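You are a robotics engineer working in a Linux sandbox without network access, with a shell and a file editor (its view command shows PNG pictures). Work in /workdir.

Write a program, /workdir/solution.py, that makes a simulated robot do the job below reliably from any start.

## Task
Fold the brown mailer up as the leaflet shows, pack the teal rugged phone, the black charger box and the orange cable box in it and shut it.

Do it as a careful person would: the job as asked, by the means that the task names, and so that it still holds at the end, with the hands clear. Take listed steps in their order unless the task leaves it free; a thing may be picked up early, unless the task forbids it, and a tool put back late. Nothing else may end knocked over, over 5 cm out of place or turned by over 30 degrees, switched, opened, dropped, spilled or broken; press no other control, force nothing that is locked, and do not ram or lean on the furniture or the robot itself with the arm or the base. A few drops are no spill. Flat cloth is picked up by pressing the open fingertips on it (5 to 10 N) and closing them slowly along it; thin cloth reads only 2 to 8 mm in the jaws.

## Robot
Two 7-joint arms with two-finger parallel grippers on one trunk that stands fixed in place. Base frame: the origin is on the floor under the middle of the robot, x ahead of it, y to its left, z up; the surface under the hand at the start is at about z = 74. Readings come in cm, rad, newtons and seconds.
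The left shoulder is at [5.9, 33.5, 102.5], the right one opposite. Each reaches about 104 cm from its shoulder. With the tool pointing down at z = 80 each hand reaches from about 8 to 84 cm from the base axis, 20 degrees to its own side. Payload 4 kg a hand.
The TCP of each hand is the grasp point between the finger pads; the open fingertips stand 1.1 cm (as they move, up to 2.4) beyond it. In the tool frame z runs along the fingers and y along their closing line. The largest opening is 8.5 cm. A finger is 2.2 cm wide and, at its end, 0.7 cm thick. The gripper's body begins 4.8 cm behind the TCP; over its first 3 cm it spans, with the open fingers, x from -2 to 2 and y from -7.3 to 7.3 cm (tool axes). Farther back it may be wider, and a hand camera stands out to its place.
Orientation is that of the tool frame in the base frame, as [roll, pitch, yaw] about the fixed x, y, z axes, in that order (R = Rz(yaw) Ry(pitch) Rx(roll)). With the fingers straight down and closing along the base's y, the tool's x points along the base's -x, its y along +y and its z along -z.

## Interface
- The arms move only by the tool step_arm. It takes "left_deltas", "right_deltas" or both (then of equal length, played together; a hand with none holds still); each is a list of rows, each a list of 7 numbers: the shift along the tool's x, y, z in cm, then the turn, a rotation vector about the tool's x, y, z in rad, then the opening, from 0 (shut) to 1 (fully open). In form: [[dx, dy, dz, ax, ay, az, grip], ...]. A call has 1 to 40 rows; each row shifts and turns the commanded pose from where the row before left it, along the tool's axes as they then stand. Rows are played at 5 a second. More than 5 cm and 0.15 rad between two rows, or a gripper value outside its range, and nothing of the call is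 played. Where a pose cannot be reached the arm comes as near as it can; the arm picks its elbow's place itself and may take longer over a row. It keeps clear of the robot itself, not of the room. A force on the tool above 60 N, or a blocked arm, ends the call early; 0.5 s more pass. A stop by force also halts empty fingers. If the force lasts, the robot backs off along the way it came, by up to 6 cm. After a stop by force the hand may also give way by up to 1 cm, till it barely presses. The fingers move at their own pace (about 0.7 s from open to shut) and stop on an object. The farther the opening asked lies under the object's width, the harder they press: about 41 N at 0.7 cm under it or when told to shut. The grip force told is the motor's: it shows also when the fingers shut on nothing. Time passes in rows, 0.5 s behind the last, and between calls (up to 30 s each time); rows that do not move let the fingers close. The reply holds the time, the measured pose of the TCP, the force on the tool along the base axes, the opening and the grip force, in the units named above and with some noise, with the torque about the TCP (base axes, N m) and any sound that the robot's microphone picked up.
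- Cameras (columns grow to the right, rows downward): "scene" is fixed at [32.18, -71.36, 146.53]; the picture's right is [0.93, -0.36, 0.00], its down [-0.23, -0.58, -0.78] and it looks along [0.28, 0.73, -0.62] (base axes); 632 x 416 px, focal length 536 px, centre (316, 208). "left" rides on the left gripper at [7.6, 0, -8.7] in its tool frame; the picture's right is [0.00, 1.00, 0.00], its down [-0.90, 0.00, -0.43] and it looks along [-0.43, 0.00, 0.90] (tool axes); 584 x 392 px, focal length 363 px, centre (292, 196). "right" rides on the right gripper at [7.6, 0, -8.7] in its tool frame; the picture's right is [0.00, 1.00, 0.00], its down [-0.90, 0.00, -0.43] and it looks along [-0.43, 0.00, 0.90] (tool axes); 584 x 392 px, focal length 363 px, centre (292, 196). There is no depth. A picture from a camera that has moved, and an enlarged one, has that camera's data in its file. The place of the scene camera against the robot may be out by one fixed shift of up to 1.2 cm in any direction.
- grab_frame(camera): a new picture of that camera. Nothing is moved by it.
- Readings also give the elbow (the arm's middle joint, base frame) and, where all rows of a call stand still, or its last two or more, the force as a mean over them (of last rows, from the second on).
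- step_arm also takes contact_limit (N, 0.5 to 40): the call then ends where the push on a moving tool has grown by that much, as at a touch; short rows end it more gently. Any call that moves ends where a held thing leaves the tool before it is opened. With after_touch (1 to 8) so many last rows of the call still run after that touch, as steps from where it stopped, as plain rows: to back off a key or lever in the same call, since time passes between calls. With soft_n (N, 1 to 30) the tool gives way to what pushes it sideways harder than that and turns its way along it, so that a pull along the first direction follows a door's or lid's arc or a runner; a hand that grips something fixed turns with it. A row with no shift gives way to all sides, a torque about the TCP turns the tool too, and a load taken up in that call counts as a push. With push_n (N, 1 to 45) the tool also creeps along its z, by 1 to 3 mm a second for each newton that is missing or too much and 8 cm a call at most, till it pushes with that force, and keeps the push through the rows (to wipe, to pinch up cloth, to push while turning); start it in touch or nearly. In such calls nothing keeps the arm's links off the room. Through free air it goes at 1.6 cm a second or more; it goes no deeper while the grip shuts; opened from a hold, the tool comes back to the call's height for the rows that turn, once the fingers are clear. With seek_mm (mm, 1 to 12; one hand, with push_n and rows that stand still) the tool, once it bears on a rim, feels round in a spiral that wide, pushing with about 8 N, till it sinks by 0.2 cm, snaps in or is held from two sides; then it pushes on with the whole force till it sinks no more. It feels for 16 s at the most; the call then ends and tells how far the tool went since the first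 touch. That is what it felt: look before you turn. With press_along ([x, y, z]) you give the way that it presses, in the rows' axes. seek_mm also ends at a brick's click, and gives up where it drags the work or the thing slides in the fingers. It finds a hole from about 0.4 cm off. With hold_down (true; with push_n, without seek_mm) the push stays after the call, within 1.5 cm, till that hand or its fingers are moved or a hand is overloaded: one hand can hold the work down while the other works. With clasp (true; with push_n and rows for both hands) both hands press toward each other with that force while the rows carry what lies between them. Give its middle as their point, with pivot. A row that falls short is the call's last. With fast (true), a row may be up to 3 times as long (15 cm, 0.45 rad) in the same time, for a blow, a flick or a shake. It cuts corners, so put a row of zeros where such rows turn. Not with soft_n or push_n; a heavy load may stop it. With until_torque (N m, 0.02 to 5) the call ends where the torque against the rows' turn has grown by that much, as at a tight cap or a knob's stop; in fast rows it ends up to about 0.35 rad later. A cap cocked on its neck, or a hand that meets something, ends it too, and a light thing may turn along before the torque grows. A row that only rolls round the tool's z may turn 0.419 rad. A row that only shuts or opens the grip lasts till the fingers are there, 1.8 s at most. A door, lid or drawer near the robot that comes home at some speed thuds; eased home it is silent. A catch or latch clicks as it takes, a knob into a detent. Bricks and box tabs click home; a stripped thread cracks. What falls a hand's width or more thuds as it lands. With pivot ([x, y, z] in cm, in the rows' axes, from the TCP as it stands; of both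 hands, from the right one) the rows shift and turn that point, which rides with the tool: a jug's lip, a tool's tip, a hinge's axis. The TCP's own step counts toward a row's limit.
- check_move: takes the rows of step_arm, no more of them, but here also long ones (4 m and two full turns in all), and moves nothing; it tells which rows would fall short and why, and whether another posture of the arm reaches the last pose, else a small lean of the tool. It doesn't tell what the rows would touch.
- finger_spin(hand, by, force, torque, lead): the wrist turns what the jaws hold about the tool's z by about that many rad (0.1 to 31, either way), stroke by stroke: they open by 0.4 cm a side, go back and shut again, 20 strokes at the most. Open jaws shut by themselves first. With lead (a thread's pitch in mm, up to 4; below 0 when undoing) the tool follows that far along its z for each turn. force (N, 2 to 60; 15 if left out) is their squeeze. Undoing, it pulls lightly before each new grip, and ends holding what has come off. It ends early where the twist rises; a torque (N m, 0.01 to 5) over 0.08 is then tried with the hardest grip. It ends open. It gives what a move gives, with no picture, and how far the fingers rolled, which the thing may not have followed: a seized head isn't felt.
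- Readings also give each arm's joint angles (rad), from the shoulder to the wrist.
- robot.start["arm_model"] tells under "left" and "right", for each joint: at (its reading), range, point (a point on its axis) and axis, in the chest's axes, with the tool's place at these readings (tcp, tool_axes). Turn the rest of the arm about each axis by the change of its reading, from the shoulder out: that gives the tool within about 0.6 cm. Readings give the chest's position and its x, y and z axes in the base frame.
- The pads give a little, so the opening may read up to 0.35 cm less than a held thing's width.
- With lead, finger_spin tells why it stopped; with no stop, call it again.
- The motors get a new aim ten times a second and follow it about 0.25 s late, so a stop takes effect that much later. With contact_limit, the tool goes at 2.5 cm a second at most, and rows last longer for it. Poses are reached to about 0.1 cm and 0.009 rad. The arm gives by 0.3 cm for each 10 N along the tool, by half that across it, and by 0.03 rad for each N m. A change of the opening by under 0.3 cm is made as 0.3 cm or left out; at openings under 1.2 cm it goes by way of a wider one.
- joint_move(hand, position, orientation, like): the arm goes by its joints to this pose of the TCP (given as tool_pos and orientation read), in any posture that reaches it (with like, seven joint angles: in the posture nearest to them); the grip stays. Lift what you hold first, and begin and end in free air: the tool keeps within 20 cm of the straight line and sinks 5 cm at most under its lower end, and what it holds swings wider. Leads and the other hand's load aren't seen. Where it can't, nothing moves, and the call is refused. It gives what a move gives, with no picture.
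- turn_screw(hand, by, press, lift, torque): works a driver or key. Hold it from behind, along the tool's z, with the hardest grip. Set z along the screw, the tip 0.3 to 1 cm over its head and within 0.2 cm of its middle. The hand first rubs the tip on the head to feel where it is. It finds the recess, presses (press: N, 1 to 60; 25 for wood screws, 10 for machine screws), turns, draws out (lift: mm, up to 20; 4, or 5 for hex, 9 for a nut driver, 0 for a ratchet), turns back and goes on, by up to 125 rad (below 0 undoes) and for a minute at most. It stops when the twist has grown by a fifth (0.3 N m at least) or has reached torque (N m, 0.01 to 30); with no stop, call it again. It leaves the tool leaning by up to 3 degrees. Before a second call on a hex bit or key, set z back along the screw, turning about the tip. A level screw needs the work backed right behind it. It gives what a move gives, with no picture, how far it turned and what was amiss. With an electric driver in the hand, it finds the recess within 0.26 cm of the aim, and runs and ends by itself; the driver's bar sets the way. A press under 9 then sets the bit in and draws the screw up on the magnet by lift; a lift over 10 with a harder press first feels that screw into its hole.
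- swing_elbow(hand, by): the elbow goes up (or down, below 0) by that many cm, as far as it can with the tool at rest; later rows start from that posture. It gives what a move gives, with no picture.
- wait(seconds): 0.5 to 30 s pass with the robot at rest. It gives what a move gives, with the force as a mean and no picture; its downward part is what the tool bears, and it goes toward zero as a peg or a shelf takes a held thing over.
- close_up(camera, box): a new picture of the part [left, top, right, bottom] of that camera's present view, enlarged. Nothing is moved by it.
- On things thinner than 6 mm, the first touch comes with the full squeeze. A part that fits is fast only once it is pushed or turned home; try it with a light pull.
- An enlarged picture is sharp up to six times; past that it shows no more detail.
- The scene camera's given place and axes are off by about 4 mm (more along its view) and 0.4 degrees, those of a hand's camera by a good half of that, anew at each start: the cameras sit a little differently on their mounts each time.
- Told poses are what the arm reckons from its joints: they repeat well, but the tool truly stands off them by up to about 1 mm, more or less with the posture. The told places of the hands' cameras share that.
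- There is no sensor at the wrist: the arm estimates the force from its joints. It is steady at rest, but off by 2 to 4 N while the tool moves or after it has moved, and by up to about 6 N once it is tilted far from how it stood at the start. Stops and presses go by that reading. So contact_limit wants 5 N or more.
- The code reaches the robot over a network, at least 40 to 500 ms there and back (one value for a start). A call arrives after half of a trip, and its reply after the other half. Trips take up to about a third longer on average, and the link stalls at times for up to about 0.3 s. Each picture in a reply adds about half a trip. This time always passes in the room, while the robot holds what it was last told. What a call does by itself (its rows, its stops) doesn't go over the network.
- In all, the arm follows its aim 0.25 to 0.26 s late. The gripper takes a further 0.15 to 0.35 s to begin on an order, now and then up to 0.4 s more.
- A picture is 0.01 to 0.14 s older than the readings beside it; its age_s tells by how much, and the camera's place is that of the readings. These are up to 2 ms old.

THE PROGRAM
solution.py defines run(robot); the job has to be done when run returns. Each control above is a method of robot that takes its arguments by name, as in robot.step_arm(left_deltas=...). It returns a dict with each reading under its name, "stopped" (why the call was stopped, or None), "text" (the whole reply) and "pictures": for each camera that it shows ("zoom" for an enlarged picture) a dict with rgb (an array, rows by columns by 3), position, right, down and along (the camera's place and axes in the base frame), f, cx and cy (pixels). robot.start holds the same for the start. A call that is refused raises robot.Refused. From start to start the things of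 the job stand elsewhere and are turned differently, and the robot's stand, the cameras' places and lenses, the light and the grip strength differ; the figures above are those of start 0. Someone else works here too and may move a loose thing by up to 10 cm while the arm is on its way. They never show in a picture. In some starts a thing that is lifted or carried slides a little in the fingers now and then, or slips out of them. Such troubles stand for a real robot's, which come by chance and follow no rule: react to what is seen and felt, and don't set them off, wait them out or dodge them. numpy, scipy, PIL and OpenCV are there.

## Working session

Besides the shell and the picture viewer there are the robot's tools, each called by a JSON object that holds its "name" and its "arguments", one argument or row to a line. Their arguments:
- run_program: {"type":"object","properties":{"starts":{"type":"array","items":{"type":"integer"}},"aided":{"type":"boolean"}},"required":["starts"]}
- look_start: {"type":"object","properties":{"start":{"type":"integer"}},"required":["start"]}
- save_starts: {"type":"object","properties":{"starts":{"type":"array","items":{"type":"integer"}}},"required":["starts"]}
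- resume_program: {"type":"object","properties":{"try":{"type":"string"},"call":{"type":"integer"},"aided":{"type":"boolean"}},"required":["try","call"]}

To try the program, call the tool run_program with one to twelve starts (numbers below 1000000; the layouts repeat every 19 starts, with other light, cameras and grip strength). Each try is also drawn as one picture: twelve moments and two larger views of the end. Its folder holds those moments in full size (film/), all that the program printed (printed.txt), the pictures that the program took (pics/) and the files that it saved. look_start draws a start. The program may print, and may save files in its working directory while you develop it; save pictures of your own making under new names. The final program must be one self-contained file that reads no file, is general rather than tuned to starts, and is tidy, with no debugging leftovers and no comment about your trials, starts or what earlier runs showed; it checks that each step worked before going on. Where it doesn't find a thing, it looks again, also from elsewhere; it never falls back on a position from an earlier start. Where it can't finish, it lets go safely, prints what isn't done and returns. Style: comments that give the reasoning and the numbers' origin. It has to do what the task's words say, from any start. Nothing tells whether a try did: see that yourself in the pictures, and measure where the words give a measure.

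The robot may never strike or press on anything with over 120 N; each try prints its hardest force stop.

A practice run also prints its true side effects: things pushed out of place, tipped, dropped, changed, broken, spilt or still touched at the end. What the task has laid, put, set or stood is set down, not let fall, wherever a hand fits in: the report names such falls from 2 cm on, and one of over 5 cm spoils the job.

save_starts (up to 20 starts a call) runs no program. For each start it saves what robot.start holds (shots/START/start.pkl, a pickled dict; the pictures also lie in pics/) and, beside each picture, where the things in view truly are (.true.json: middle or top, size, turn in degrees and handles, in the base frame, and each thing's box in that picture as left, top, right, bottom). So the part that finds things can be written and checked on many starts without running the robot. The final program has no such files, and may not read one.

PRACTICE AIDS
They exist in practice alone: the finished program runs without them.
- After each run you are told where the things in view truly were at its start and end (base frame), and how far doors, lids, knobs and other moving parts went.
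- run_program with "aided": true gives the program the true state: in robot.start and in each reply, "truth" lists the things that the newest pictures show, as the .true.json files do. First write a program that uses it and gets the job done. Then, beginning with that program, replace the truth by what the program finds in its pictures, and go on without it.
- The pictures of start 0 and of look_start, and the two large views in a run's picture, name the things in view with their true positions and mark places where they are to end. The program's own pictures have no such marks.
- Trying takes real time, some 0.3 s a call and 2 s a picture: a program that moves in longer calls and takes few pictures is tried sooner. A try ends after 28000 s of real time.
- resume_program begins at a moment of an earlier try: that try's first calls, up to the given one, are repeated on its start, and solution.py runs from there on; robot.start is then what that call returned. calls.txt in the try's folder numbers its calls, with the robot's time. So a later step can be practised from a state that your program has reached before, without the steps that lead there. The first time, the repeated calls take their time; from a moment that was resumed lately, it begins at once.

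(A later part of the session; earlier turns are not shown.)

```bash
cd /workdir && cat src/c_motion.py
```

```text
# --------------------------------------------------------------------------------------- motion

OPENING = 8.5
# Joint angles, the same for both arms, with the elbow up and every joint far from its limits.
EASY_POSTURE = [-0.72, 0.46, -0.65, 1.65, -0.23, 1.18, -1.37]


def tip_reach(grip):
    """How far the fingertips stand beyond the TCP: they swing on 5.75 cm links, from 1.1 open to 2.4 shut."""
    return np.sqrt(5.75 ** 2 - (grip * OPENING / 2 - 0.57) ** 2) - 3.3


def aim(fingers, camera):
    """Tool axes with the fingers along one direction and the camera's side towards the other."""
    z = unit(fingers)
    x = unit(camera - z * (z @ camera))
    return np.column_stack([x, np.cross(z, x), z])


class Pose(NamedTuple):
    p: np.ndarray
    R: np.ndarray
    grip: float

    def shifted(self, by):
        return self._replace(p=self.p + by)

    def drawn_back(self, distance):
        return self.shifted(-distance * self.R[:, 2])


class Frame:
    """A thing's own axes, for writing poses in."""

    def __init__(self, state):
        self.origin, self.R = vec(state['x'], state['y'], TABLE), turn(Z, state['yaw'])

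    def tip(self, point, R, grip=0.0):
        """The pose with the middle of the fingertips at `point`."""
        return Pose(self.origin + self.R @ (point - R[:, 2] * tip_reach(grip)), self.R @ R, grip)

    def pad(self, point, R, grip, side):
        """The pose with the lower edge of one pad at `point`: that of the finger towards `side`."""
        return self.tip(point - R[:, 1] * np.sign(R[:, 1] @ side) * grip * OPENING / 2, R, grip)

    def local(self, point):
        return self.R.T @ (point - self.origin)


class Crease:
    """A crease through `point`; unbent, its panel runs along `flat` and its inner face looks along `inner`."""

    def __init__(self, point, flat, inner=Z):
        self.point, self.flat, self.inner = np.asarray(point, float), np.asarray(flat, float), inner

    def along(self, angle):
        return self.flat * np.cos(np.radians(angle)) + self.inner * np.sin(np.radians(angle))

    def normal(self, angle):
        return self.along(angle + 90)

    def at(self, angle, radius, out=CARD / 2):
        """A point on the panel's outer face, or `out` from its mid-plane."""
        return self.point + radius * self.along(angle) - out * self.normal(angle)

    def next(self, angle, length):
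        """The crease at the panel's far end."""
        return Crease(self.at(angle, length, 0), self.along(angle), self.normal(angle))


class Link:
    """The robot, with its latest readings and what its microphone has heard."""

    def __init__(self, robot):
        self.robot, self.read, self.heard = robot, robot.start, ''

    def call(self, control, **arguments):
        try:
            reply = getattr(self.robot, control)(**arguments)
        except self.robot.Refused as refusal:
            raise Snag(f'{control} was refused: {refusal}')
        if 'left_tool_pos' in reply:
            self.read = reply
        self.heard += reply.get('heard') or ''
        return reply


class Hand:
    def __init__(self, link, side):
        self.link, self.side, self.name = link, side, NAME[side]
        self.pose = Pose(*tool_pose(link.read, self.name), min(1.0, self.width / OPENING))
        self.shoulder = shoulder(side)
        self.load = None  # the item it carries

    @property
    def width(self):
        return self.link.read[f'{self.name}_gripper_width']

    @property
    def force(self):
        return vec(*self.link.read[f'{self.name}_ft_force'])

    @property
    def tip(self):
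        p, R = tool_pose(self.link.read, self.name)
        return p + R[:, 2] * tip_reach(min(1.0, self.width / OPENING))

    def sync(self):
        """Take the measured pose as the commanded one; exact only where nothing presses on the tool."""
        self.pose = Pose(*tool_pose(self.link.read, self.name), self.pose.grip)

    def rows(self, poses):
        """This hand's argument to step_arm, with a row for each pose."""
        rows = [[*a.R.T @ (b.p - a.p), *Rotation.from_matrix(a.R.T @ b.R).as_rotvec(), b.grip]
                for a, b in zip([self.pose, *poses], poses)]
        return {f'{self.name}_deltas': np.array(rows).tolist()}

    def play(self, poses, **options):
        reply = self.link.call('step_arm', **self.rows(poses), **options)
        self.pose = poses[-1]
        if reply['stopped'] or 'push_n' in options:
            self.sync()
        return reply['stopped']

    def move(self, *goals, step=4.5, hold=0.0, **options):
        """Go through the poses on straight lines, `step` cm a row at most, and stay `hold` seconds.

        Returns whether a contact_limit ended the move."""
        poses = []
        for a, b in zip([self.pose, *goals], goals):
            spin = Rotation.from_matrix(a.R.T @ b.R).as_rotvec()
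            n = int(max(np.linalg.norm(b.p - a.p) / step, np.linalg.norm(spin) / 0.14) - 1e-6) + 1
            poses += [Pose(a.p + (b.p - a.p) * t, a.R @ Rotation.from_rotvec(spin * t).as_matrix(), b.grip)
                      for t in np.arange(1, n + 1) / n]
        poses += poses[-1:] * round(5 * hold)
        for _ in range(len(poses) // 40 + 4):
            rows, poses = poses[:40], poses[40:]
            stopped = self.play(rows, **options)
            if self.load and self.width < self.load.width - 0.5:
                item, self.load = self.load, None
                raise Snag(f'the {item.name} slipped out')
            if stopped and 'left the tool' in stopped:
                # Card that brushes both pads counts as held. Go on from the nearest row.
                nearest = int(np.argmin([np.linalg.norm(row.p - self.pose.p) for row in rows]))
                poses = rows[nearest:] + poses
            elif stopped and 'contact_limit' in options:
                return True
            elif stopped:
                raise Snag(f'the {self.name} hand was stopped: {stopped}')
            if not poses:
                break
        # The arm gives about 1 cm under the hardest push used here.
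        if np.linalg.norm(tool_pose(self.link.read, self.name)[0] - goals[-1].p) > 2.0:
            self.sync()
            raise Snag(f'the {self.name} hand fell short')
        return False

    def travel(self, *goals):
        """Like move, for long ways through free air: the wrist rolls the way that never points
        the camera at the shoulder, where the last joint has its stop."""
        poses = []
        for a, b in zip([self.pose, *goals], goals):
            (lean_a, heading_a), (lean_b, heading_b) = self.attitude(a), self.attitude(b)
            n = int((abs(heading_b - heading_a) + np.degrees(np.linalg.norm(lean_b - lean_a))) / 7.5
                    + np.linalg.norm(b.p - a.p) / 6) + 1
            for t in np.arange(1, n + 1) / n:
                upright = aim(-Z, turn(Z, heading_a + t * (heading_b - heading_a)) @ X)
                lean = Rotation.from_rotvec(lean_a + t * (lean_b - lean_a)).as_matrix()
                poses.append(Pose(a.p + t * (b.p - a.p), lean @ upright, b.grip))
        self.move(*poses, step=4.9, hold=0.2)
        self.sync()

    def away(self, point):
        """The heading from the shoulder to a point."""
        x, y, _ = point - self.shoulder
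        return np.degrees(np.arctan2(y, x))

    def within_reach(self, pose):
        """The pose, leant about the fingertips until the wrist is 26 to 71 cm from the shoulder (the
        arm spans 24 to 73). It pitches rather than rolls, which keeps the pads upright."""
        reach = tip_reach(pose.grip)
        tip = pose.p + reach * pose.R[:, 2]

        def cost(lean):
            span = np.linalg.norm(tip - (reach + WRIST) * leant(*lean)[:, 2] - self.shoulder)
            return abs(lean[0]) + 3 * abs(lean[1]) + 30 * max(0, 26 - span, span - 71)

        def leant(pitch, roll):
            return pose.R @ turn(Y, pitch) @ turn(X, roll)

        R = leant(*min(((pitch, roll) for pitch in range(-24, 11, 2) for roll in range(-4, 5, 2)), key=cost))
        return Pose(tip - reach * R[:, 2], R, pose.grip)

    def attitude(self, pose):
        """The tool's lean from straight down, and the camera's heading with that lean taken out."""
        axis = np.cross(-Z, pose.R[:, 2])
        lean = axis / (np.linalg.norm(axis) + 1e-12) * np.arctan2(np.linalg.norm(axis), -pose.R[2, 2])
        x = Rotation.from_rotvec(-lean).apply(pose.R[:, 0])
        return lean, wrap(np.degrees(np.arctan2(x[1], x[0])), self.away(pose.p))

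    def grip(self, grip, hold=0.6):
        self.move(self.pose._replace(grip=grip), hold=hold)

    def pinch(self):
        """Shut the fingers on one layer of card."""
        self.grip(0.0)
        if not 0.15 < self.width < 0.7:
            raise Snag(f'the {self.name} hand did not get hold of the card')

    def lower(self, depth, limit=6.0, step=0.25):
        """Go down gently until something is touched; tell whether it was."""
        return self.move(self.pose.shifted(-depth * Z), step=step, contact_limit=limit)

    def press(self, force, seconds=0.6, along=-Z, **options):
        stopped = self.play([self.pose] * round(5 * seconds), push_n=force,
                            press_along=(self.pose.R.T @ along).tolist(), **options)
        if stopped:
            raise Snag(f'the {self.name} hand was stopped: {stopped}')

    def lift_off(self, way):
        """End a press. The commanded pose has crept up to 2 cm into the work, so it is taken anew in the air."""
        self.play([self.pose.shifted(way * t) for t in (0.25, 0.5, 0.75, 1)])
        self.sync()

    def hold_down(self, force, along=-Z):
        """Keep pressing after the call. The arm yields away from its shoulder, which would drag the
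        work along with a quarter of the force; pressing that much inward makes up for it."""
        self.press(force, along=unit(along - 0.25 * turn(Z, self.away(self.pose.p)) @ X), hold_down=True)

    def jump(self, pose):
        """Go by the joints into the easy posture: rows let the elbow and wrist drift, this resets them."""
        self.link.call('joint_move', hand=self.name, position=pose.p.tolist(),
                       orientation=Rotation.from_matrix(pose.R).as_euler('xyz').tolist(), like=EASY_POSTURE)
        self.sync()
```

```bash
cd /workdir && sed -n 1,400p src/d_job.py
```

```text
# ------------------------------------------------------------------------------- the work bench

MIDDLE = 5.0             # the flat blank fits a circle of 25 cm radius about this Y
WALL_TOP = CARD + OUTER  # the height of a finished side wall


def choices(name, *angles):
    return [{name: angle} for angle in angles]


class Bench:
    """What is known of the things on the table, and the skills that all steps share."""

    def __init__(self, robot):
        self.link = Link(robot)
        self.hands = {s: Hand(self.link, s) for s in NAME}
        self.errors = {camera: np.zeros(7) for camera in CAMERA_SPREAD}
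        self.state = {'x': 48.0, 'y': 0.0, 'yaw': -90.0}  # the middle of the reach, until the mailer is found
        self.scene, self.views, self.edge = None, [], None
        self.items = {}       # the states of the items on the table
        self.lifted = set()   # the panels that no longer lie flat on the table
        self.packed = []
        self.holder = None    # the side of the hand that presses the mailer down
        self.parked = set()   # the sides whose hands are at their watch posts

    @property
    def box(self):
        return Frame(self.state)

    @property
    def worker(self):
        """The free hand's side; of two, that whose shoulder is farther off, as a near wrist has no room."""
        return -self.holder if self.holder else RIGHT if self.state['y'] > -1 else LEFT

    def angle(self, crease):
        return self.state.get(crease, 0.0)

    def use(self, side):
        """The hand of that side, about to leave its watch post."""
        self.parked.discard(side)
        return self.hands[side]

    # ---- looking

    def view(self, camera):
        return View(camera, self.link.call('grab_frame', camera=camera)['pictures'][camera],
                    self.link.read, self.errors[camera])

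    def close_view(self, point, span=70):
        """A close-up of the scene camera, `span` cm wide round a point."""
        (u, v), depth = self.scene.project(point)
        width, height = self.scene.size
        zoom = min(1.0, span * self.scene.f / depth / width)
        w, h = width * zoom / 2, height * zoom / 2
        u, v = np.clip(u, w, width - w), np.clip(v, h, height - h)
        reply = self.link.call('close_up', camera='scene', box=[int(u - w), int(v - h), int(u + w), int(v + h)])
        return View('scene', reply['pictures']['zoom'], self.link.read, self.errors['scene'])

    def watch_pose(self, side, dx=0.0):
        """Beside the mailer and 26 cm up, looking in at it from where the arm is out of the other's way."""
        p = vec(np.clip(self.state['x'], 40, 56) + dx, np.clip(self.state['y'], -10, 10) - 30 * side, TABLE + 26)
        return Pose(p, aim(vec(0, 0.53 * side, -1), -side * Y), 1.0)

    def park(self, side):
        if side not in self.parked:
            hand = self.hands[side]
            try:
                hand.jump(self.watch_pose(side))
            except Snag:
                hand.travel(self.watch_pose(side))
            if hand.pose.grip < 1:
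                hand.grip(1.0, hold=0)
            self.parked.add(side)

    def look(self, *guesses, around=False):
        """Find the mailer anew. Each guess is a list of crease settings, of which the best is taken.

        With `around`, or if need be, the free hands also look from further forward and back."""
        for offsets in ((-14, 14), (-7, 7)) if around else ((), (-14, 14)):
            self.views = []
            for side in self.parked:
                for dx in (*offsets, 0):
                    if offsets:
                        self.hands[side].travel(self.watch_pose(side, dx))
                    self.views.append(self.view(NAME[side]))
            self.views.append(self.close_view(self.box.origin + 4 * Z))
            state, agreed = self.explain(self.state, guesses)
            if agreed < 0.75:
                # Someone may have moved it, but will not have turned it round.
                starts = [start for start in search_mailer(self.views, self.state)
                          if abs(wrap(start['yaw'] - self.state['yaw'])) < 75]
                for other, share in (self.explain(start, guesses) for start in starts):
                    if share > agreed + 0.05:
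                        state, agreed = other, share
            if agreed > 0.55:
                break
        if agreed < 0.4:
            raise GiveUp('the mailer is not to be seen as it should be')
        self.state = state

    def explain(self, state, guesses):
        state = fit(self.views, MAILER, state, reaches=(3, 1.5))[0]
        for guess in guesses:
            state = best_match(self.views, MAILER, [{**state, **setting} for setting in guess])
        # A panel that stands up leans a little more or less with every touch; a flat one stays flat.
        loose = [name for name in ('front', 'back', 'flap', 'left wing', 'right wing') if state.get(name)]
        if state.get('left outer') == state.get('right outer') == 90:
            loose = ['lid'] + [name for name in loose if name not in ('front', 'back')]
        return fit(self.views, MAILER, state, loose)

    def survey(self):
        """Find the blank, the table's edge and the items, and learn how the cameras sit."""
        start = self.link.robot.start
        first = [View(camera, start['pictures'][camera], start, self.errors[camera]) for camera in self.errors]
        self.scene = first[0]
        for dx in (3, 13, -6):
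            for side, hand in self.hands.items():
                hand.jump(self.watch_pose(side, dx))
            views = [self.view(camera) for camera in self.errors]
            found = [fit(views, MAILER, state, reaches=(3, 1.5)) for state in search_mailer(views, {})]
            self.state, agreed = max(found, key=lambda result: result[1])
            # The first pictures, from other angles, help unless the blank was moved since.
            before = fit(first, MAILER, self.state, reaches=(3, 1.5))[0]
            still = np.hypot(before['x'] - self.state['x'], before['y'] - self.state['y']) < 1.2
            self.views = views + (first if still else [])
            self.state, agreed = fit(self.views, MAILER, self.state, reaches=(2.5, 1.5, 0.7, 0.35), calibrate=True)
            self.edge = find_table_edge(views, self.box.origin[0] + 5 * self.box.R[0, 1] - 8)
            if agreed > 0.6 and self.edge:
                break
        else:
            raise GiveUp('the flat mailer was not found')
        self.scan(views, [PHONE, CHARGER, CABLE])

    def scan(self, views, items):
        """Search the table for these items, with more and more pictures from 40 cm above it."""
        for x, y in ((26, 34), (26, 18), (18, 46)):
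            for side in self.hands:
                # Shut fingers hide the least.
                p = vec(min(self.edge[0], 32) + x, -y * side, TABLE + 32)
                self.use(side).travel(Pose(p, aim(vec(0, -0.15 * side, -1), -side * Y), 0.0))
                views = [*views, self.view(NAME[side])]
            # The mailer hides what is behind it, and its shady inside would pass for black or orange.
            masked = [view.without(MAILER.solids(self.state)) for view in views]
            for item in items:
                self.items[item] = self.items.get(item) or self.spot_item(masked, item)
            if all(self.items[item] for item in items):
                break
        for side in self.hands:
            self.park(side)

    def spot_item(self, views, item):
        """Where the item lies on the table, or None. The phone's screen is not taken for the black box."""
        starts = search_item(views, item, self.edge[0])
        if item is CHARGER and self.items.get(PHONE):
            starts = [start for start in starts if np.linalg.norm(Frame(start).origin - Frame(self.items[PHONE]).origin) > 4]
        found = [fit(views, item, {**start, 'yaw': start['yaw'] + k}) for start in starts for k in (0, 60, 120)]
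        state, agreed = max(found, key=lambda result: result[1] * (coloured_share(views, item, result[0]) > 0.25))
        return state if agreed > 0.6 and coloured_share(views, item, state) > 0.25 else None

    # ---- holding the mailer down

    def holds(self, side, point):
        """Whether that hand presses on the mailer at this point."""
        hand = self.hands[side]
        return self.holder == side and hand.force[2] > 15 and np.linalg.norm(self.box.local(hand.tip) - point) < 1.8

    def pin(self, side, x, y):
        """Hold the mailer down with the shut fingertips on its floor."""
        self.hold_mailer(side, vec(x, y, 0.6), 0.38, -Z)

    def pin_wall(self):
        """Hold the packed box down by the top of a side wall.

        The hand leans just enough for the lid to pass it. Friction is 0.5, so its sloping tip
        would slide off the wall's edge unless it also pressed a little inward."""
        side = -self.worker
        self.hold_mailer(side, vec(10.3 * side, -1, WALL_TOP - 0.3), 0.36, -Z - 0.15 * side * X)

    def hold_mailer(self, side, point, lean, push):
        if self.holds(side, point):
            return
        self.unpin()
        hand = self.use(side)
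        spot = self.box.tip(point + 0.7 * Z, aim(vec(-lean * side, 0, -1), side * X))
        hand.travel(spot.drawn_back(14).shifted(self.box.R @ vec(10 * side, -2, 3)), spot.drawn_back(10))
        hand.move(spot)
        if not hand.lower(1.6):
            raise Snag('the finger found nothing to press on')
        # 40 N gives 20 N of friction on the table, and the finger holds as much; lifting an edge takes up to 20.
        hand.hold_down(40, self.box.R @ push)
        self.holder = side
        self.look()
        if not self.holds(side, point):
            raise Snag('the mailer was not where the finger came down')

    def unpin(self):
        if self.holder:
            hand, self.holder = self.hands[self.holder], None
            hand.lift_off(-6 * hand.pose.R[:, 2])
            hand.move(hand.pose.drawn_back(6), hand.pose.drawn_back(10).shifted(self.box.R @ vec(12 * hand.side, -2, 2)))
            self.park(hand.side)

    def clear_hands(self):
        """Set down what is carried, open the fingers a little and take both hands straight back and away."""
        for side in sorted(self.hands, key=lambda s: s == self.holder):
            hand = self.hands[side]
            if side not in self.parked:
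                try:
                    hand.sync()
                    if hand.load:
                        hand.load = None
                        hand.lower(12, limit=8, step=0.5)
                    hand.grip(min(1.0, hand.width / OPENING + 0.12))
                    hand.move(hand.pose.drawn_back(7), step=2)
                    hand.move(hand.pose.shifted(max(0, TABLE + 22 - hand.tip[2]) * Z + self.box.R @ vec(8 * side, 0, 0)))
                    self.park(side)
                except Snag as snag:
                    print(f'While clearing the hands: {snag}')
        self.holder = None

    def step(self, name, action, check, tries=4):
        """Do the action until the check finds it done."""
        for _ in range(tries):
            try:
                action()
            except Snag as snag:
                print(f'{name}: {snag}')
                self.clear_hands()
            if check():
                return
        raise GiveUp(f'{name} did not work')

    # ---- laying the blank square

    def best_place(self, depth):
        """The square place `depth` cm from the table's edge, as central as the items leave room for."""
        edge, slope = self.edge
        swings = abs(wrap(slope - 90 - self.state['yaw'])) > 40

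        def cost(state):
            crowding = 0.0
            for item, found in self.items.items():
                if found:
                    x, y, _ = (np.array([Frame(state).local(corner) for corner in item.solids(found)[0]])).T
                    # The side flaps and the finger that lifts them; the ears, the lid and its wings.
                    gap = np.minimum(np.maximum(abs(x) - 25.5, abs(y) - 8), np.maximum(abs(x) - 16, abs(y - 8) - 21))
                    if swings:
                        gap = np.hypot(x, y - MIDDLE) - 25
                    crowding += max(0, 1.5 - gap.min())
            return abs(state['y']) + 5 * crowding

        return min(({'x': edge + depth - y * np.tan(np.radians(slope)), 'y': y, 'yaw': slope - 90}
                    for y in np.arange(-10, 10.1, 1.0)), key=cost)

    def slide_to(self, goal):
        """Slide the mailer under a fingertip of each hand."""
        self.unpin()
        # The hands keep to their own sides through a turn of 75 degrees; more takes another stroke.
        angle = np.clip(wrap(goal['yaw'] - self.state['yaw']), -75, 75)
        start, end = (Frame(state).origin + MIDDLE * Frame(state).R[:, 1] for state in (self.state, goal))
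        # The tips grip little better than the table, so the card follows only 0.6 of their way.
        # They start early and end late to make up for it, by the 2 cm that the panels have room for.
        way = abs(angle) / 3 + np.linalg.norm(end - start)
        lead, states = min(0.3, 2 / way), []
        for t in np.linspace(-lead, 1 + lead, int(min(34, way)) + 6):
            # A wide turn is made mostly at the goal, where there is room for it.
            turned, shifted = (t * abs(t), min(1, 2 * t)) if abs(angle) > 40 else (t, t)
            yaw = self.state['yaw'] + angle * turned
            x, y, _ = start + (end - start) * shifted - MIDDLE * turn(Z, yaw)[:, 1]
            states.append({'x': x, 'y': y, 'yaw': yaw})
        # The table rubs at the pressed panel's corners, so only a press on the outermost small
        # panels has the leverage to turn the blank: side flaps, front ears, wings or the lid's flap.
        spots = [vec(19.5 * s, 0, 0) for s in NAME]
        if not self.angle('front'):
            spots += [vec(x * s, y, 0) for s in NAME for x, y in ((12, -8.5), (11.3, 19), (0, 26))]
        rows = {}
        for side in self.hands:
            hand = self.use(side)
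            spot = max(spots, key=lambda spot: -side * (turn(Z, self.state['yaw'] + angle / 2) @ spot)[1])
            # Leaning and turned a little, the shut fingers touch with one corner only, and so can swivel.
            # Near the robot and far from it they lean more, which keeps the wrist within the arm's span.
            tips = np.array([Frame(state).origin + Frame(state).R @ spot for state in states])
            pitch = 0.3 * ramp(tips[:, 0].max(), 68, 80) - 0.4 * ramp(tips[:, 0].min(), 38, 22)
            R = aim(vec(pitch, 0.18 * side, -1), vec(0.5, -side, 0))
            path = [Pose(tip - R[:, 2] * tip_reach(0), R, 0.0) for tip in tips]
            hand.travel(path[0].shifted(vec(0, -5 * side, 16)), path[0].shifted(6 * Z))
            hand.move(path[0].shifted(1.4 * Z))
            hand.lower(1.5)
            # The stop leaves 0.15 cm of air, and the arm gives 0.3 cm for 10 N: this presses with 10 N.
            height = (hand.pose.p - path[0].p)[2] - 0.5
            rows[side] = [pose.shifted(height * Z) for pose in path]
        self.link.call('step_arm', **self.hands[LEFT].rows(rows[LEFT]), **self.hands[RIGHT].rows(rows[RIGHT]))
        self.state.update(states[len(states) * 3 // 4])  # a guess, for the next look to start from
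        for side, hand in self.hands.items():
            hand.sync()
            hand.move(hand.pose.shifted(6 * Z), hand.pose.shifted(vec(0, -5 * side, 16)))
        for side in self.hands:
            self.park(side)

    def square_up(self, depth, leeway):
        def there():
            return (abs(self.state['x'] - goal['x']) < leeway and abs(self.state['y'] - goal['y']) < 3
                    and abs(wrap(self.state['yaw'] - goal['yaw'])) < 6)

        def check():
            self.look()
            return there()

        goal = self.best_place(depth)
        if not there():
            self.step('laying the blank square', lambda: self.slide_to(goal), check, 9)


# -------------------------------------------------------------------------------------- the job

LID_HINGE = Crease((0, FLOOR_Y + 0.04, CARD / 2 + BACK), Y)  # its angles count from the level, like the back wall's


def ear_crease(side, wall_angle, radius=3.0):
    """A back ear's crease, `radius` cm up the back wall."""
    wall = Crease((EAR_X * side, FLOOR_Y, CARD / 2), Y)
    return Crease(wall.at(wall_angle, radius, 0), side * X, wall.normal(wall_angle)), wall.along(wall_angle)


class Job(Bench):
    """The leaflet's steps. A crease keeps about 0.6 of a bend beyond 12 degrees, and 0.65 if the bend
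    is held for some seconds; so each is bent to about 150 degrees to stay at a right angle."""

    def lift_edge(self, hand, name, crease, length, camera, overlap=1.0):
        """Raise a flat panel: a pad on the table presses into its free edge and lifts it by friction.

        Each cm of overlap presses with 13 N. The panel falls back to 18 degrees, which lets a finger
        in under it. Returns the tool's axes."""
        R = aim(-Z - 0.12 * crease.flat, camera)

        def pad(angle, radius, height):
            return self.box.pad(crease.point * (1, 1, 0) + radius * crease.along(angle) + height * Z, R, 0.6, crease.flat)

        hand.travel(pad(0, length + 0.8, 9))
        for radius in length - overlap - vec(0, 0.3, 0.6):
            if name in self.lifted:
                break
            hand.move(pad(0, length + 0.7, 0.6))
            hand.lower(1.2, limit=5, step=0.2)
            table = 0.6 + (hand.pose.p - pad(0, length, 0.6).p)[2]
            hand.move(pad(0, radius, table - 0.12), step=0.6)
            hand.move(*[pad(a, radius, table + 0.6 * np.sin(np.radians(a))) for a in (3, 6, 10, 15, 21, 28, 35, 42)])
            if hand.force @ self.box.R @ crease.flat > 4:
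                self.lifted.add(name)
            hand.move(pad(0, length + 0.8, 3.2))
        if name not in self.lifted:
            raise Snag('the edge kept sliding off the finger')
        return R

    # ---- front and back walls

    def pin_flat_blank(self):
        """Returns the working hand."""
        # The finger that lifts the front wall needs table 14 cm before the floor's middle; any more
        # margin would be taken from the room behind the lid.
        self.square_up(16, 1.5)
        side = self.worker
        self.pin(-side, -2 * side, 3)
        return self.use(side)

    def fold_front_wall(self):
        hand = self.pin_flat_blank()
        box, s = self.box, hand.side
        # The lift pushes nearly in line with the holder, so that the blank doesn't turn.
        # This crease is the longest, and needs the most friction.
        R = self.lift_edge(hand, 'front', Crease((3 * s, -FLOOR_Y, CARD / 2), -Y), FRONT, -s * X, overlap=1.5)
        wall = Crease((7.5 * s, -FLOOR_Y, CARD / 2), -Y)

        def push(angle):
            # Leaning outward keeps this hand clear of the holder while the wall passes over the floor.
            leant = aim(vec(-s * (0.1 + 0.3 * ramp(angle, 40, 130)), 0.1, -1), -s * X)
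            return box.pad(wall.at(angle, 5.8) + leant[:, 2] if angle <= 90 else wall.at(angle, 4.8), leant, 0.6, -Y)

        hand.move(box.pad(vec(7.5 * s, -12.8, 0.7), R, 0.6, -Y),
                  *map(push, (14, 22, 30, 42, 56, 72, 90, 105, 120, 132, 140, 156)), hold=7)
        hand.move(*map(push, (135, 120, 100, 90)),
                  *[push(90).shifted(box.R @ vec(x * s, y, z)) for x, y, z in ((0, -1, 0), (1, -1, 4), (12, 9, 15))])
        # The ears were bent back against the side flaps meanwhile, and keep some of that.
        self.state.update({'front': 85, 'left front ear': -13, 'right front ear': -13})
        self.park(s)

    def front_wall_stands(self):
        self.look(choices('front', 85, 70, 55, 35, 18, 0))
        return self.angle('front') > 70

    def fold_back_wall(self):
        """The back wall has no free edge, so it is turned by an ear, lid and all."""
        hand = self.pin_flat_blank()
        box, s, out = self.box, hand.side, hand.side * X
        flat = Crease((EAR_X * s, 8.6, CARD / 2), out)
        self.lift_edge(hand, f'{NAME[s]} back ear', flat, EAR, Y)
        # Leaning towards the lid keeps the hand off the table later on; far out, the arm is too short for much.
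        lean = 0.58 - 0.2 * ramp(self.state['x'], 48, 53)
```

```bash
cd /workdir && sed -n 400,790p src/d_job.py
```

```text
        lean = 0.58 - 0.2 * ramp(self.state['x'], 48, 53)

        def axes(wall_angle, ear_angle):
            ear, up = ear_crease(s, wall_angle)
            return aim(-ear.along(ear_angle) - lean * up, up)

        def hold(wall_angle, ear_angle, grip=0.0, depth=2.8, radius=3.0):
            ear = ear_crease(s, wall_angle, radius)[0]
            return box.tip(ear.at(ear_angle, depth, 0), axes(wall_angle, ear_angle), grip)

        leant, ear = axes(0, 75), ear_crease(s, 0)[0]
        hand.move(box.pad(vec(15.3 * s, 8.3, 1), leant, 0.5, out),
                  *[box.pad(flat.at(angle, 5) + leant[:, 2], leant, 0.5, out) for angle in (22, 30, 42, 56, 70)],
                  box.pad(ear.at(75, 3.8), leant, 0.3, out), box.pad(ear.at(75, 2.8), leant, 0.2, out))
        hand.move(hold(0, 75), hold=0.4)
        hand.pinch()
        self.unpin()
        # The ear is straightened on the way, which keeps the hand off the table and the lid.
        hand.move(*[hold(*angles) for angles in ((10, 70), (20, 62), (30, 54), (45, 42), (60, 30), (75, 18), (90, 8),
                                                 (105, -2), (120, -10), (135, -16), (152, -28))], hold=7)
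        hand.move(hold(130, -14), hold(115, -6), hold(100, 0), hold(85, 5))
        hand.grip(0.4, hold=0.4)
        hand.move(hold(85, 5, 0.4, depth=8, radius=6), hold(85, 5, 0.4, depth=12, radius=12))
        self.state.update({'back': 85, f'{NAME[s]} back ear': 5, f'{NAME[-s]} back ear': -13})
        self.park(s)

    def back_wall_stands(self):
        self.look(choices('back', 85, 70, 55, 35, 18, 0))
        return self.angle('back') > 70

    # ---- ears and side walls

    def fold_ears(self, side):
        # With the lid up, the mailer can go to 47 cm from the robot, where the wrists have the most room.
        if not self.holder:
            self.square_up(np.clip(48.5 - self.edge[0], 14, 26), 3)
        self.pin(-side, -3 * side, -1)
        hand, box = self.use(side), self.box
        # At the back the hand leans out from under the lid's wing.
        for f, name, fingers in ((1, 'back', vec(-0.65 * side, 0.35, -1)), (-1, 'front', vec(-0.15 * side, 0, -1))):
            R, ear = aim(fingers, side * X), Crease((EAR_X * side, FLOOR_Y * f, 3.4), side * X, -f * Y)

            def push(angle):
                # Past a right angle the wall gives way outward, by about 1.2 cm at the end.
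                point = ear.at(angle, 4) + f * Y * max(0, angle - 100) / 50
                # The corner of the shut fingers touches, not their middle.
                return box.tip(point - R[:, :2] @ ((1.1, 0.75) * np.clip(4 * ear.normal(angle) @ R[:, :2], -1, 1)), R)

            hand.travel(box.tip(vec(19 * side, 6 * f, 9), R))
            # The finger goes wide round the ear's end, which lies up to 2.5 cm out if its wall leans.
            hand.move(box.tip(vec(18 * side, 11.3 * f, 3.4), R), box.tip(vec(13.5 * side, 11.3 * f, 3.4), R),
                      *map(push, (-35, *range(0, 141, 20), 152, 160)), hold=2)
            hand.move(*map(push, (145, 125, 112)), push(112).drawn_back(6))
            self.state[f'{NAME[side]} {name} ear'] = 90
        hand.move(box.tip(vec(22 * side, 0, 16), box.R.T @ hand.pose.R))
        self.park(side)

    def erect_walls(self, s):
        """Creasing the ears leaves the front and back walls leaning out; push them upright."""
        hand, box = self.use(s), self.box
        front, back = aim(vec(-0.15 * s, 0, -1), s * X), aim(vec(-0.7 * s, -0.1, -1), s * X)
        way = [(front, 7, -10.5, 4.5), (front, 7, -6.5, 4.5), (front, 7, -9, 5), (front, 12, -9, 10),
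               (back, 19, 0, 13), (back, 18, 15, 13), (back, 12, 15, 13), (back, 12, 8, 13), (back, 12, 5.4, 13),
               (back, 12, 8.5, 13), (back, 19, 8.5, 13), (back, 22, 0, 16)]
        hand.travel(box.tip(vec(16 * s, -11, 13), front), box.tip(vec(7 * s, -11, 9), front))
        hand.move(*[box.tip(vec(x * s, y, z), R) for R, x, y, z in way])
        self.state.update(front=87, back=87)
        self.park(s)

    def ears_are_in(self, side):
        ears = [f'{NAME[side]} {wall} ear' for wall in ('front', 'back')]
        self.look(choices('front', 85, 75, 65), choices('back', 85, 75, 65), *[choices(ear, 90, 45, 10, -13) for ear in ears],
                  around=True)
        return all(self.angle(ear) > 60 for ear in ears)

    def stand_side_flap(self, hand):
        """Raise a side flap so that it stays in the air, and break its two close creases."""
        box, side, out = self.box, hand.side, hand.side * X
        wall = Crease((FLOOR_X * side, 0, CARD / 2), out)
        R = self.lift_edge(hand, f'{hand.name} flap', wall.next(0, OUTER + TOP / 2), INNER + TOP / 2, -Y)

        def push(outer, inner, overlap=0.9):
            """A pad behind the flap's end, with its outer strip and the two others bent by these angles."""
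            return box.pad(wall.next(outer, OUTER + TOP / 2).at(inner, INNER) + overlap * R[:, 2], R, 0.6, out)

        def pad(x, z):
            return box.pad(vec(x * side, 0, z), R, 0.6, out)

        hand.move(pad(23.6, 0.15), push(0, 10), push(0, 20), push(3, 32), push(12, 36), push(25, 36), push(40, 34),
                  push(55, 30, 1.2), push(70, 25, 1.5), push(86, 20, 1.5),
                  # A crease gives way at 15 degrees, and the first one to do so would take the whole
                  # fold. A push 1.5 cm from them has 1.4 times the leverage on the lower one.
                  pad(9.4, 9.8), pad(9.6, 8.6), pad(8.9, 8.4), pad(8.2, 7.9), pad(8.9, 8.4), pad(10.3, 9),
                  pad(14, 10), pad(21, 9), pad(22, 13))

    def fold_side_wall(self, side):
        self.link.heard = ''
        self.pin(-side, -3.5 * side, -1)
        # The ears rise into the side wall's way if the front or back wall leans by more than 6 degrees.
        for _ in range(3):
            if min(self.angle('front'), self.angle('back')) < 85:
                self.erect_walls(side)
                self.look(choices('front', 87, 80, 72), choices('back', 87, 80, 72))
        hand, box, R = self.use(side), self.box, aim(vec(0, 0.08, -1), -Y)

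        def fork(x, z, grip=0.73, lean=0):
            """The inner pad at (x, z), then leant outward about the wall's foot."""
            foot, tilt = vec(FLOOR_X * side, -0.3, 0), turn(side * Y, lean)
            return box.pad(foot + tilt @ vec((x - FLOOR_X) * side, 0, z), tilt @ R, grip, -side * X)

        if self.angle(f'{hand.name} inner') < 40:
            self.stand_side_flap(hand)
            # The inner finger rolls the flap's end over, which also brings the wall upright.
            hand.move(*[fork(*way) for way in ((22, 13), (21.5, 7.5), (19, 7.5), (17, 9), (14, 10.5), (10.8, 11),
                                               (9.3, 10.7), (7.7, 9.8), (6.5, 8.4), (6, 6.9), (6.1, 5.5))])
        else:
            # A wall that did not lock has sprung out by 40 degrees, curled; it is taken as it leans.
            hand.travel(fork(6.1, 16, 0.62, 40))
            hand.move(fork(6.1, 8, 0.62, 40), *[fork(6.1, 5.3, 0.62, lean) for lean in (40, 30, 20, 10, 0)], step=1.5)
        self.state.update(self.side_wall(side, 50, 50, 50))
        hand.move(*[fork(6.4, z) for z in (4.2, 3, 1.8, 0.7)])
        for grip in (0.5, 0.35, 0.25, 0.17, 0, 0.3):
            hand.move(box.tip(vec(9.5 * side, -0.3, 0.7), R, grip), hold=0.4)
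        hand.move(box.tip(vec(9.5 * side, -0.3, 12), R, 0.3))
        # If the squeeze has not snapped the two tabs into the floor's slots, a push on the top does.
        if 'click' not in self.link.heard:
            hand.move(box.tip(vec(9.45 * side, -0.5, 12), R), box.tip(vec(9.45 * side, -0.5, WALL_TOP + 1), R))
            hand.lower(1.6)
            hand.press(25, seconds=1.6)
            hand.lift_off(4 * Z)
        hand.move(box.tip(vec(22 * side, -5, 16), R))
        self.state.update(self.side_wall(side, 90, 90, 90), front=89, back=89)
        self.park(side)

    @staticmethod
    def side_wall(side, *angles):
        return {f'{NAME[side]} {strip}': angle for strip, angle in zip(('outer', 'top', 'inner'), angles)}

    def side_wall_is_locked(self, side):
        self.look([self.side_wall(side, *angles) for angles in
                   ((0, 0, 0), (0, 5, 12), (45, 20, 12), (50, 50, 50), (50, 30, 75), (90, 90, 90))])
        return 'click' in self.link.heard and self.angle(f'{NAME[side]} outer') > 80

    # ---- packing

    def recheck(self, hand, item, state):
        """The item's exact place, from the hand above it."""
        self.views = [self.view(hand.name).without(MAILER.solids(self.state))]
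        state, agreed = fit(self.views, item, state, reaches=(2.5, 1.5, 0.7, 0.35))
        if agreed < 0.55:
            raise Snag(f'the {item.name} is no longer where it was')
        return state

    def pick(self, item):
        """Take the item from the table, across its width. Returns the hand and its pitch against the item."""
        narrow, wide = item.width / OPENING, min(1.0, (item.width + 2.5) / OPENING)

        def grasp(above):
            place = Frame(state)
            way = np.sign(place.R[:, 1] @ turn(Z, hand.away(place.origin)) @ X)
            return hand.within_reach(place.tip((item.held_at + above) * Z, aim(-Z, way * Y), narrow))._replace(grip=wide)

        # From here on its place counts as unknown, so that after any mishap it is searched for.
        if not self.items.get(item):
            self.look()
            self.scan([*self.views, self.view('scene')], [item])
        state = self.items.pop(item)
        if not state:
            raise GiveUp(f'the {item.name} was not found')
        hand = self.use(LEFT if state['y'] > self.state['y'] else RIGHT)
        # It is checked from 13 cm above and again from 5 cm, as someone may move it meanwhile.
        for above in (13, 5):
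            hand.travel(grasp(above))
            state = self.recheck(hand, item, state)
        hand.travel(grasp(0).shifted(4 * Z))
        hand.move(grasp(0), step=0.5, contact_limit=10)
        if hand.pose.p[2] > grasp(0).p[2] + 0.6:
            raise Snag(f'a finger came down on the {item.name}')
        hand.grip((item.width - 1) / OPENING, hold=0.8)
        if abs(hand.width - item.width) > 0.4:
            raise Snag(f'the {item.name} is not in the fingers')
        hand.load = item
        pitch = np.degrees(np.arcsin(hand.pose.R[2, 0]))
        inward = 3 * unit(self.box.origin - Frame(state).origin)
        hand.move(hand.pose.shifted(3 * Z), hand.pose.shifted(8.5 * Z + inward))
        return hand, pitch

    def pack(self, item, x, y, floor, across):
        """Lay the item at (x, y) on a surface `floor` cm high, lengthwise or across the box."""
        self.unpin()
        hand, pitch = self.pick(item)
        s = hand.side

        def carry(x, y, z):
            R = aim(-Z, -Y if across else s * X) @ turn(Y, pitch)
            return self.box.tip(vec(x, y, z + item.held_at), R, item.width / OPENING)._replace(grip=hand.pose.grip)

        hand.travel(carry(23 * s, -5, 8.5))
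        for _ in range(3):
            self.look()
            # It comes in from the front, since the lid's wings still stand out at the back.
            hand.travel(carry(x, -4, 8.5))
            hand.move(carry(x, -1.3, 7.5), carry(x, y, floor + 2.5), hold=0.4)
            hand.lower(floor + 2.6, limit=8, step=0.3)
            self.look()
            miss = self.box.local(hand.tip) - vec(x, y, floor + item.held_at)
            # Spread round the phone, the fingers' links meet the walls up to 1.4 cm before it is down.
            if np.linalg.norm(miss[:2]) < 2 and miss[2] < 1.6:
                break
            hand.move(hand.pose.shifted((9.5 - hand.tip[2] + TABLE) * Z), step=2)
        else:
            raise Snag(f'the {item.name} would not go into its place')
        hand.load = None
        hand.move(hand.pose.shifted(0.1 * Z)._replace(grip=(item.width + 0.6) / OPENING), hold=0.8)
        hand.move(hand.pose.shifted(5 * Z), step=2)
        hand.move(*[hand.pose.shifted(self.box.R @ way) for way in (vec(0, -1.5, 3), vec(0, -5.5, 5), vec(22 * s, -5.5, 8))])
        self.packed.append(item)
        self.park(s)

    def is_packed(self, item):
        """Whether it was in the fingers until it was seen and felt to lie in its place."""
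        self.look()
        return item in self.packed

    # ---- the lid

    def lid_grip(self, side, lid, flap, radius, grip):
        """The tool from above on the flap's middle, `radius` cm from its crease."""
        crease = LID_HINGE.next(lid, LID)
        # The deep grip needs the flap's room between the fingers; the shallow one leans to spare the wrist.
        R = aim(-crease.along(flap) - (0.3 if radius < 0 else 0.55) * side * X, side * X)
        return self.box.tip(crease.at(flap, radius, 0) + 1.5 * side * X, R, grip)

    @property
    def lid_angle(self):
        return self.angle('back') + self.angle('lid')

    def take_lid(self, side, radius):
        hand = self.use(side)
        grasp = self.lid_grip(side, self.lid_angle, self.angle('flap'), radius, 0.7)
        above = grasp.drawn_back(9 - radius)
        hand.travel(above.shifted(self.box.R @ vec(10 * side, -2, 0)), above)
        hand.move(grasp)
        hand.pinch()
        return hand

    def leave_lid(self, hand):
        hand.grip(0.4, hold=0.4)
        hand.move(hand.pose.drawn_back(9), hand.pose.drawn_back(9).shifted(self.box.R @ vec(12 * hand.side, -2, 0)))
        self.park(hand.side)

    def fold_wing(self, side):
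        """The other hand holds the lid by its flap: the packed box would slide at 1 N."""
        holder, hand, box, lid = self.take_lid(-side, -1), self.use(side), self.box, self.lid_angle
        wing = Crease(LID_HINGE.at(lid, 6.5, 0) + WING_X * side * X, side * X, LID_HINGE.normal(lid))
        R = aim(vec(-side, 0.1, -0.7), side * X)

        def push(angle):
            return box.tip(wing.at(angle, 4, CARD / 2 + 0.75 * abs(wing.normal(angle) @ R[:, 1])), R)

        hand.travel(box.tip(wing.at(-25, 12) + 4 * Z, R))
        hand.move(*map(push, (-35, 0, 20, 40, 60, 80, 100, 120, 135, 148, 160)), hold=4)
        hand.move(*map(push, (148, 135, 115, 95)), push(95).shifted(box.R @ vec(14 * side, 0, 7)))
        self.state[f'{NAME[side]} wing'] = 90
        self.park(side)
        self.leave_lid(holder)

    def wing_is_in(self, side):
        self.look(choices(f'{NAME[side]} wing', 0, 30, 55, 75, 90))
        return self.angle(f'{NAME[side]} wing') > 80

    def bend_flap(self):
        """Bend the flap to 75 degrees, of which it keeps 36. The lid leans back meanwhile, to keep it unbent."""
        self.pin_wall()
        s, lid = self.worker, self.lid_angle
        hand = self.take_lid(s, 2)
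        hand.move(*[self.lid_grip(s, lid - flap / 6, flap, 2, 0) for flap in (15, 30, 45, 60, 75)], hold=0.6)
        hand.move(self.lid_grip(s, lid - 4, 55, 2, 0), self.lid_grip(s, lid - 1, 36, 2, 0))
        if hand.width < 0.15:
            raise Snag('the flap slid out of the fingers')
        self.state['flap'] = 36
        self.leave_lid(hand)

    def flap_is_bent(self):
        """Whether it stayed in the fingers through the bend, and no picture shows it straight again."""
        self.look()
        return self.angle('flap') > 18

    def tuck_flap(self, hand, axes):
        """One finger of the open hand bends the flap in while it brings the lid down; the other ends the job."""
        s, box, grip = hand.side, self.box, 0.85
        hinge = Crease(LID_HINGE.point - 1.5 * s * X, Y)
        lid, flap = self.lid_angle, min(36, self.angle('flap'))

        def on_flap(lid, flap):
            return hinge.next(lid, LID).at(flap, 3.6)

        def lead(share):
            """Until the flap is level it is the finger's outer side that touches it."""
            angle, bend = lid + share * (148 - lid), flap + share * (45 - flap)
            return box.pad(on_flap(angle, bend) + 0.75 * ramp(angle + bend, 185, 165) * Y, axes(), grip, -Y)

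        def straddle(lid, flap, gap=0.0):
            """The front pad on the flap and the rear fingertip `gap` cm over the lid."""
            front, span = on_flap(lid, flap), grip * OPENING + 0.7
            offset = front - hinge.at(lid, 0, CARD / 2 + gap)
            across = offset @ hinge.normal(lid)
            line = -across * hinge.normal(lid) - np.sqrt(span ** 2 - across ** 2) * hinge.along(lid)
            return box.pad(front, axes(line[2] / line[1]), grip, -Y)

        behind = lead(0).shifted(-1.3 * box.R @ hinge.normal(lid + flap))
        hand.travel(behind.shifted(box.R @ vec(14 * s, 1, 5.5)), behind.shifted(box.R @ vec(s, 1, 4.5)))
        hand.move(behind, *map(lead, np.linspace(0.12, 1, 8)), step=2.5)
        # At 32 degrees over the box the flap's edge swings in clear of the front wall.
        hand.move(*[box.pad(on_flap(148, bend), axes(), grip, -Y) for bend in (60, 75, 90, 100)],
                  straddle(149, 112, 0.2), straddle(155, 111), straddle(160, 108), step=0.7)
        R = box.R.T @ hand.pose.R
        rear = box.local(hand.pose.p) + R[:, 2] * tip_reach(grip) + R[:, 1] * np.sign(R[1, 1]) * grip * OPENING / 2
        hand.move(box.pad(rear, R, 1.0, Y), hold=0.4)
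        hand.move(*[box.pad(hinge.at(angle, radius), R, 1.0, Y) for angle, radius in ((165, 4.8), (172, 5.6), (177, 6.5), (180, 7))],
                  step=0.5)
        hand.move(hand.pose.shifted(Z), step=0.3)
        hand.move(hand.pose.shifted(4 * Z), step=1)

    def shut_lid(self):
        def axes(slope=0.0):
            return aim(vec(-0.2 * s, slope, -1), s * X)

        self.pin_wall()
        s, box = self.worker, self.box
        hand = self.use(s)
        # A lid that stays lower than 20 degrees over the box has its flap in already.
        if self.lid_angle < 160:
            self.tuck_flap(hand, axes)
        else:
            hand.travel(box.tip(vec(14 * s, -4, 16), axes()))
        # Press it home at its front edge, long enough for its crease to set.
        hand.move(box.tip(vec(0, -4, 12), axes()))
        if not hand.lower(7, limit=10, step=0.5):
            raise Snag('the lid was not under the finger')
        hand.press(15, seconds=7)
        hand.move(hand.pose.shifted(2 * Z), step=0.4)
        hand.lift_off(2 * Z)
        hand.move(hand.pose.shifted(box.R @ vec(16 * s, 0, 8)))
        self.state.update(lid=90, flap=90)
        self.park(s)
        self.unpin()

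    def lid_is_shut(self):
        self.look([{'lid': lid, 'flap': flap} for lid in (0, 30, 55) for flap in (35, 65)]
                  + [{'lid': lid, 'flap': 90} for lid in (65, 80, 90)])
        return self.angle('lid') > 85

    def steps(self):
        """The leaflet's steps in their order, each with its action and its check."""
        def both(name, action, check, first):
            return [(name.format(NAME[s]), partial(action, s), partial(check, s)) for s in (first, -first)]

        # The three don't fit side by side with room for the fingers, so the boxes go across the phone.
        on_phone = CARD + PHONE.height
        places = {PHONE: (0, -0.3, CARD, False), CHARGER: (-3.2, 0, on_phone, True), CABLE: (3.2, 0, on_phone, True)}
        return [('folding up the front wall', self.fold_front_wall, self.front_wall_stands),
                ('folding up the back wall', self.fold_back_wall, self.back_wall_stands),
                *both('folding in the {} ears', self.fold_ears, self.ears_are_in, RIGHT),
                *both('locking the {} wall', self.fold_side_wall, self.side_wall_is_locked, LEFT),
                *[(f'packing the {item.name}', partial(self.pack, item, *place), partial(self.is_packed, item))
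                  for item, place in places.items()],
                *both('folding in the {} wing', self.fold_wing, self.wing_is_in, RIGHT),
                ('bending the flap', self.bend_flap, self.flap_is_bent),
                ('shutting the lid', self.shut_lid, self.lid_is_shut)]


def run(robot):
    job = Job(robot)
    steps = job.steps()
    try:
        job.survey()
        while steps:
            job.step(*steps[0])
            steps.pop(0)
    except (GiveUp, Snag) as trouble:
        print(f'Stopped: {trouble}. Not done: {", ".join(name for name, _, _ in steps)}.')
    finally:
        job.clear_hands()
```

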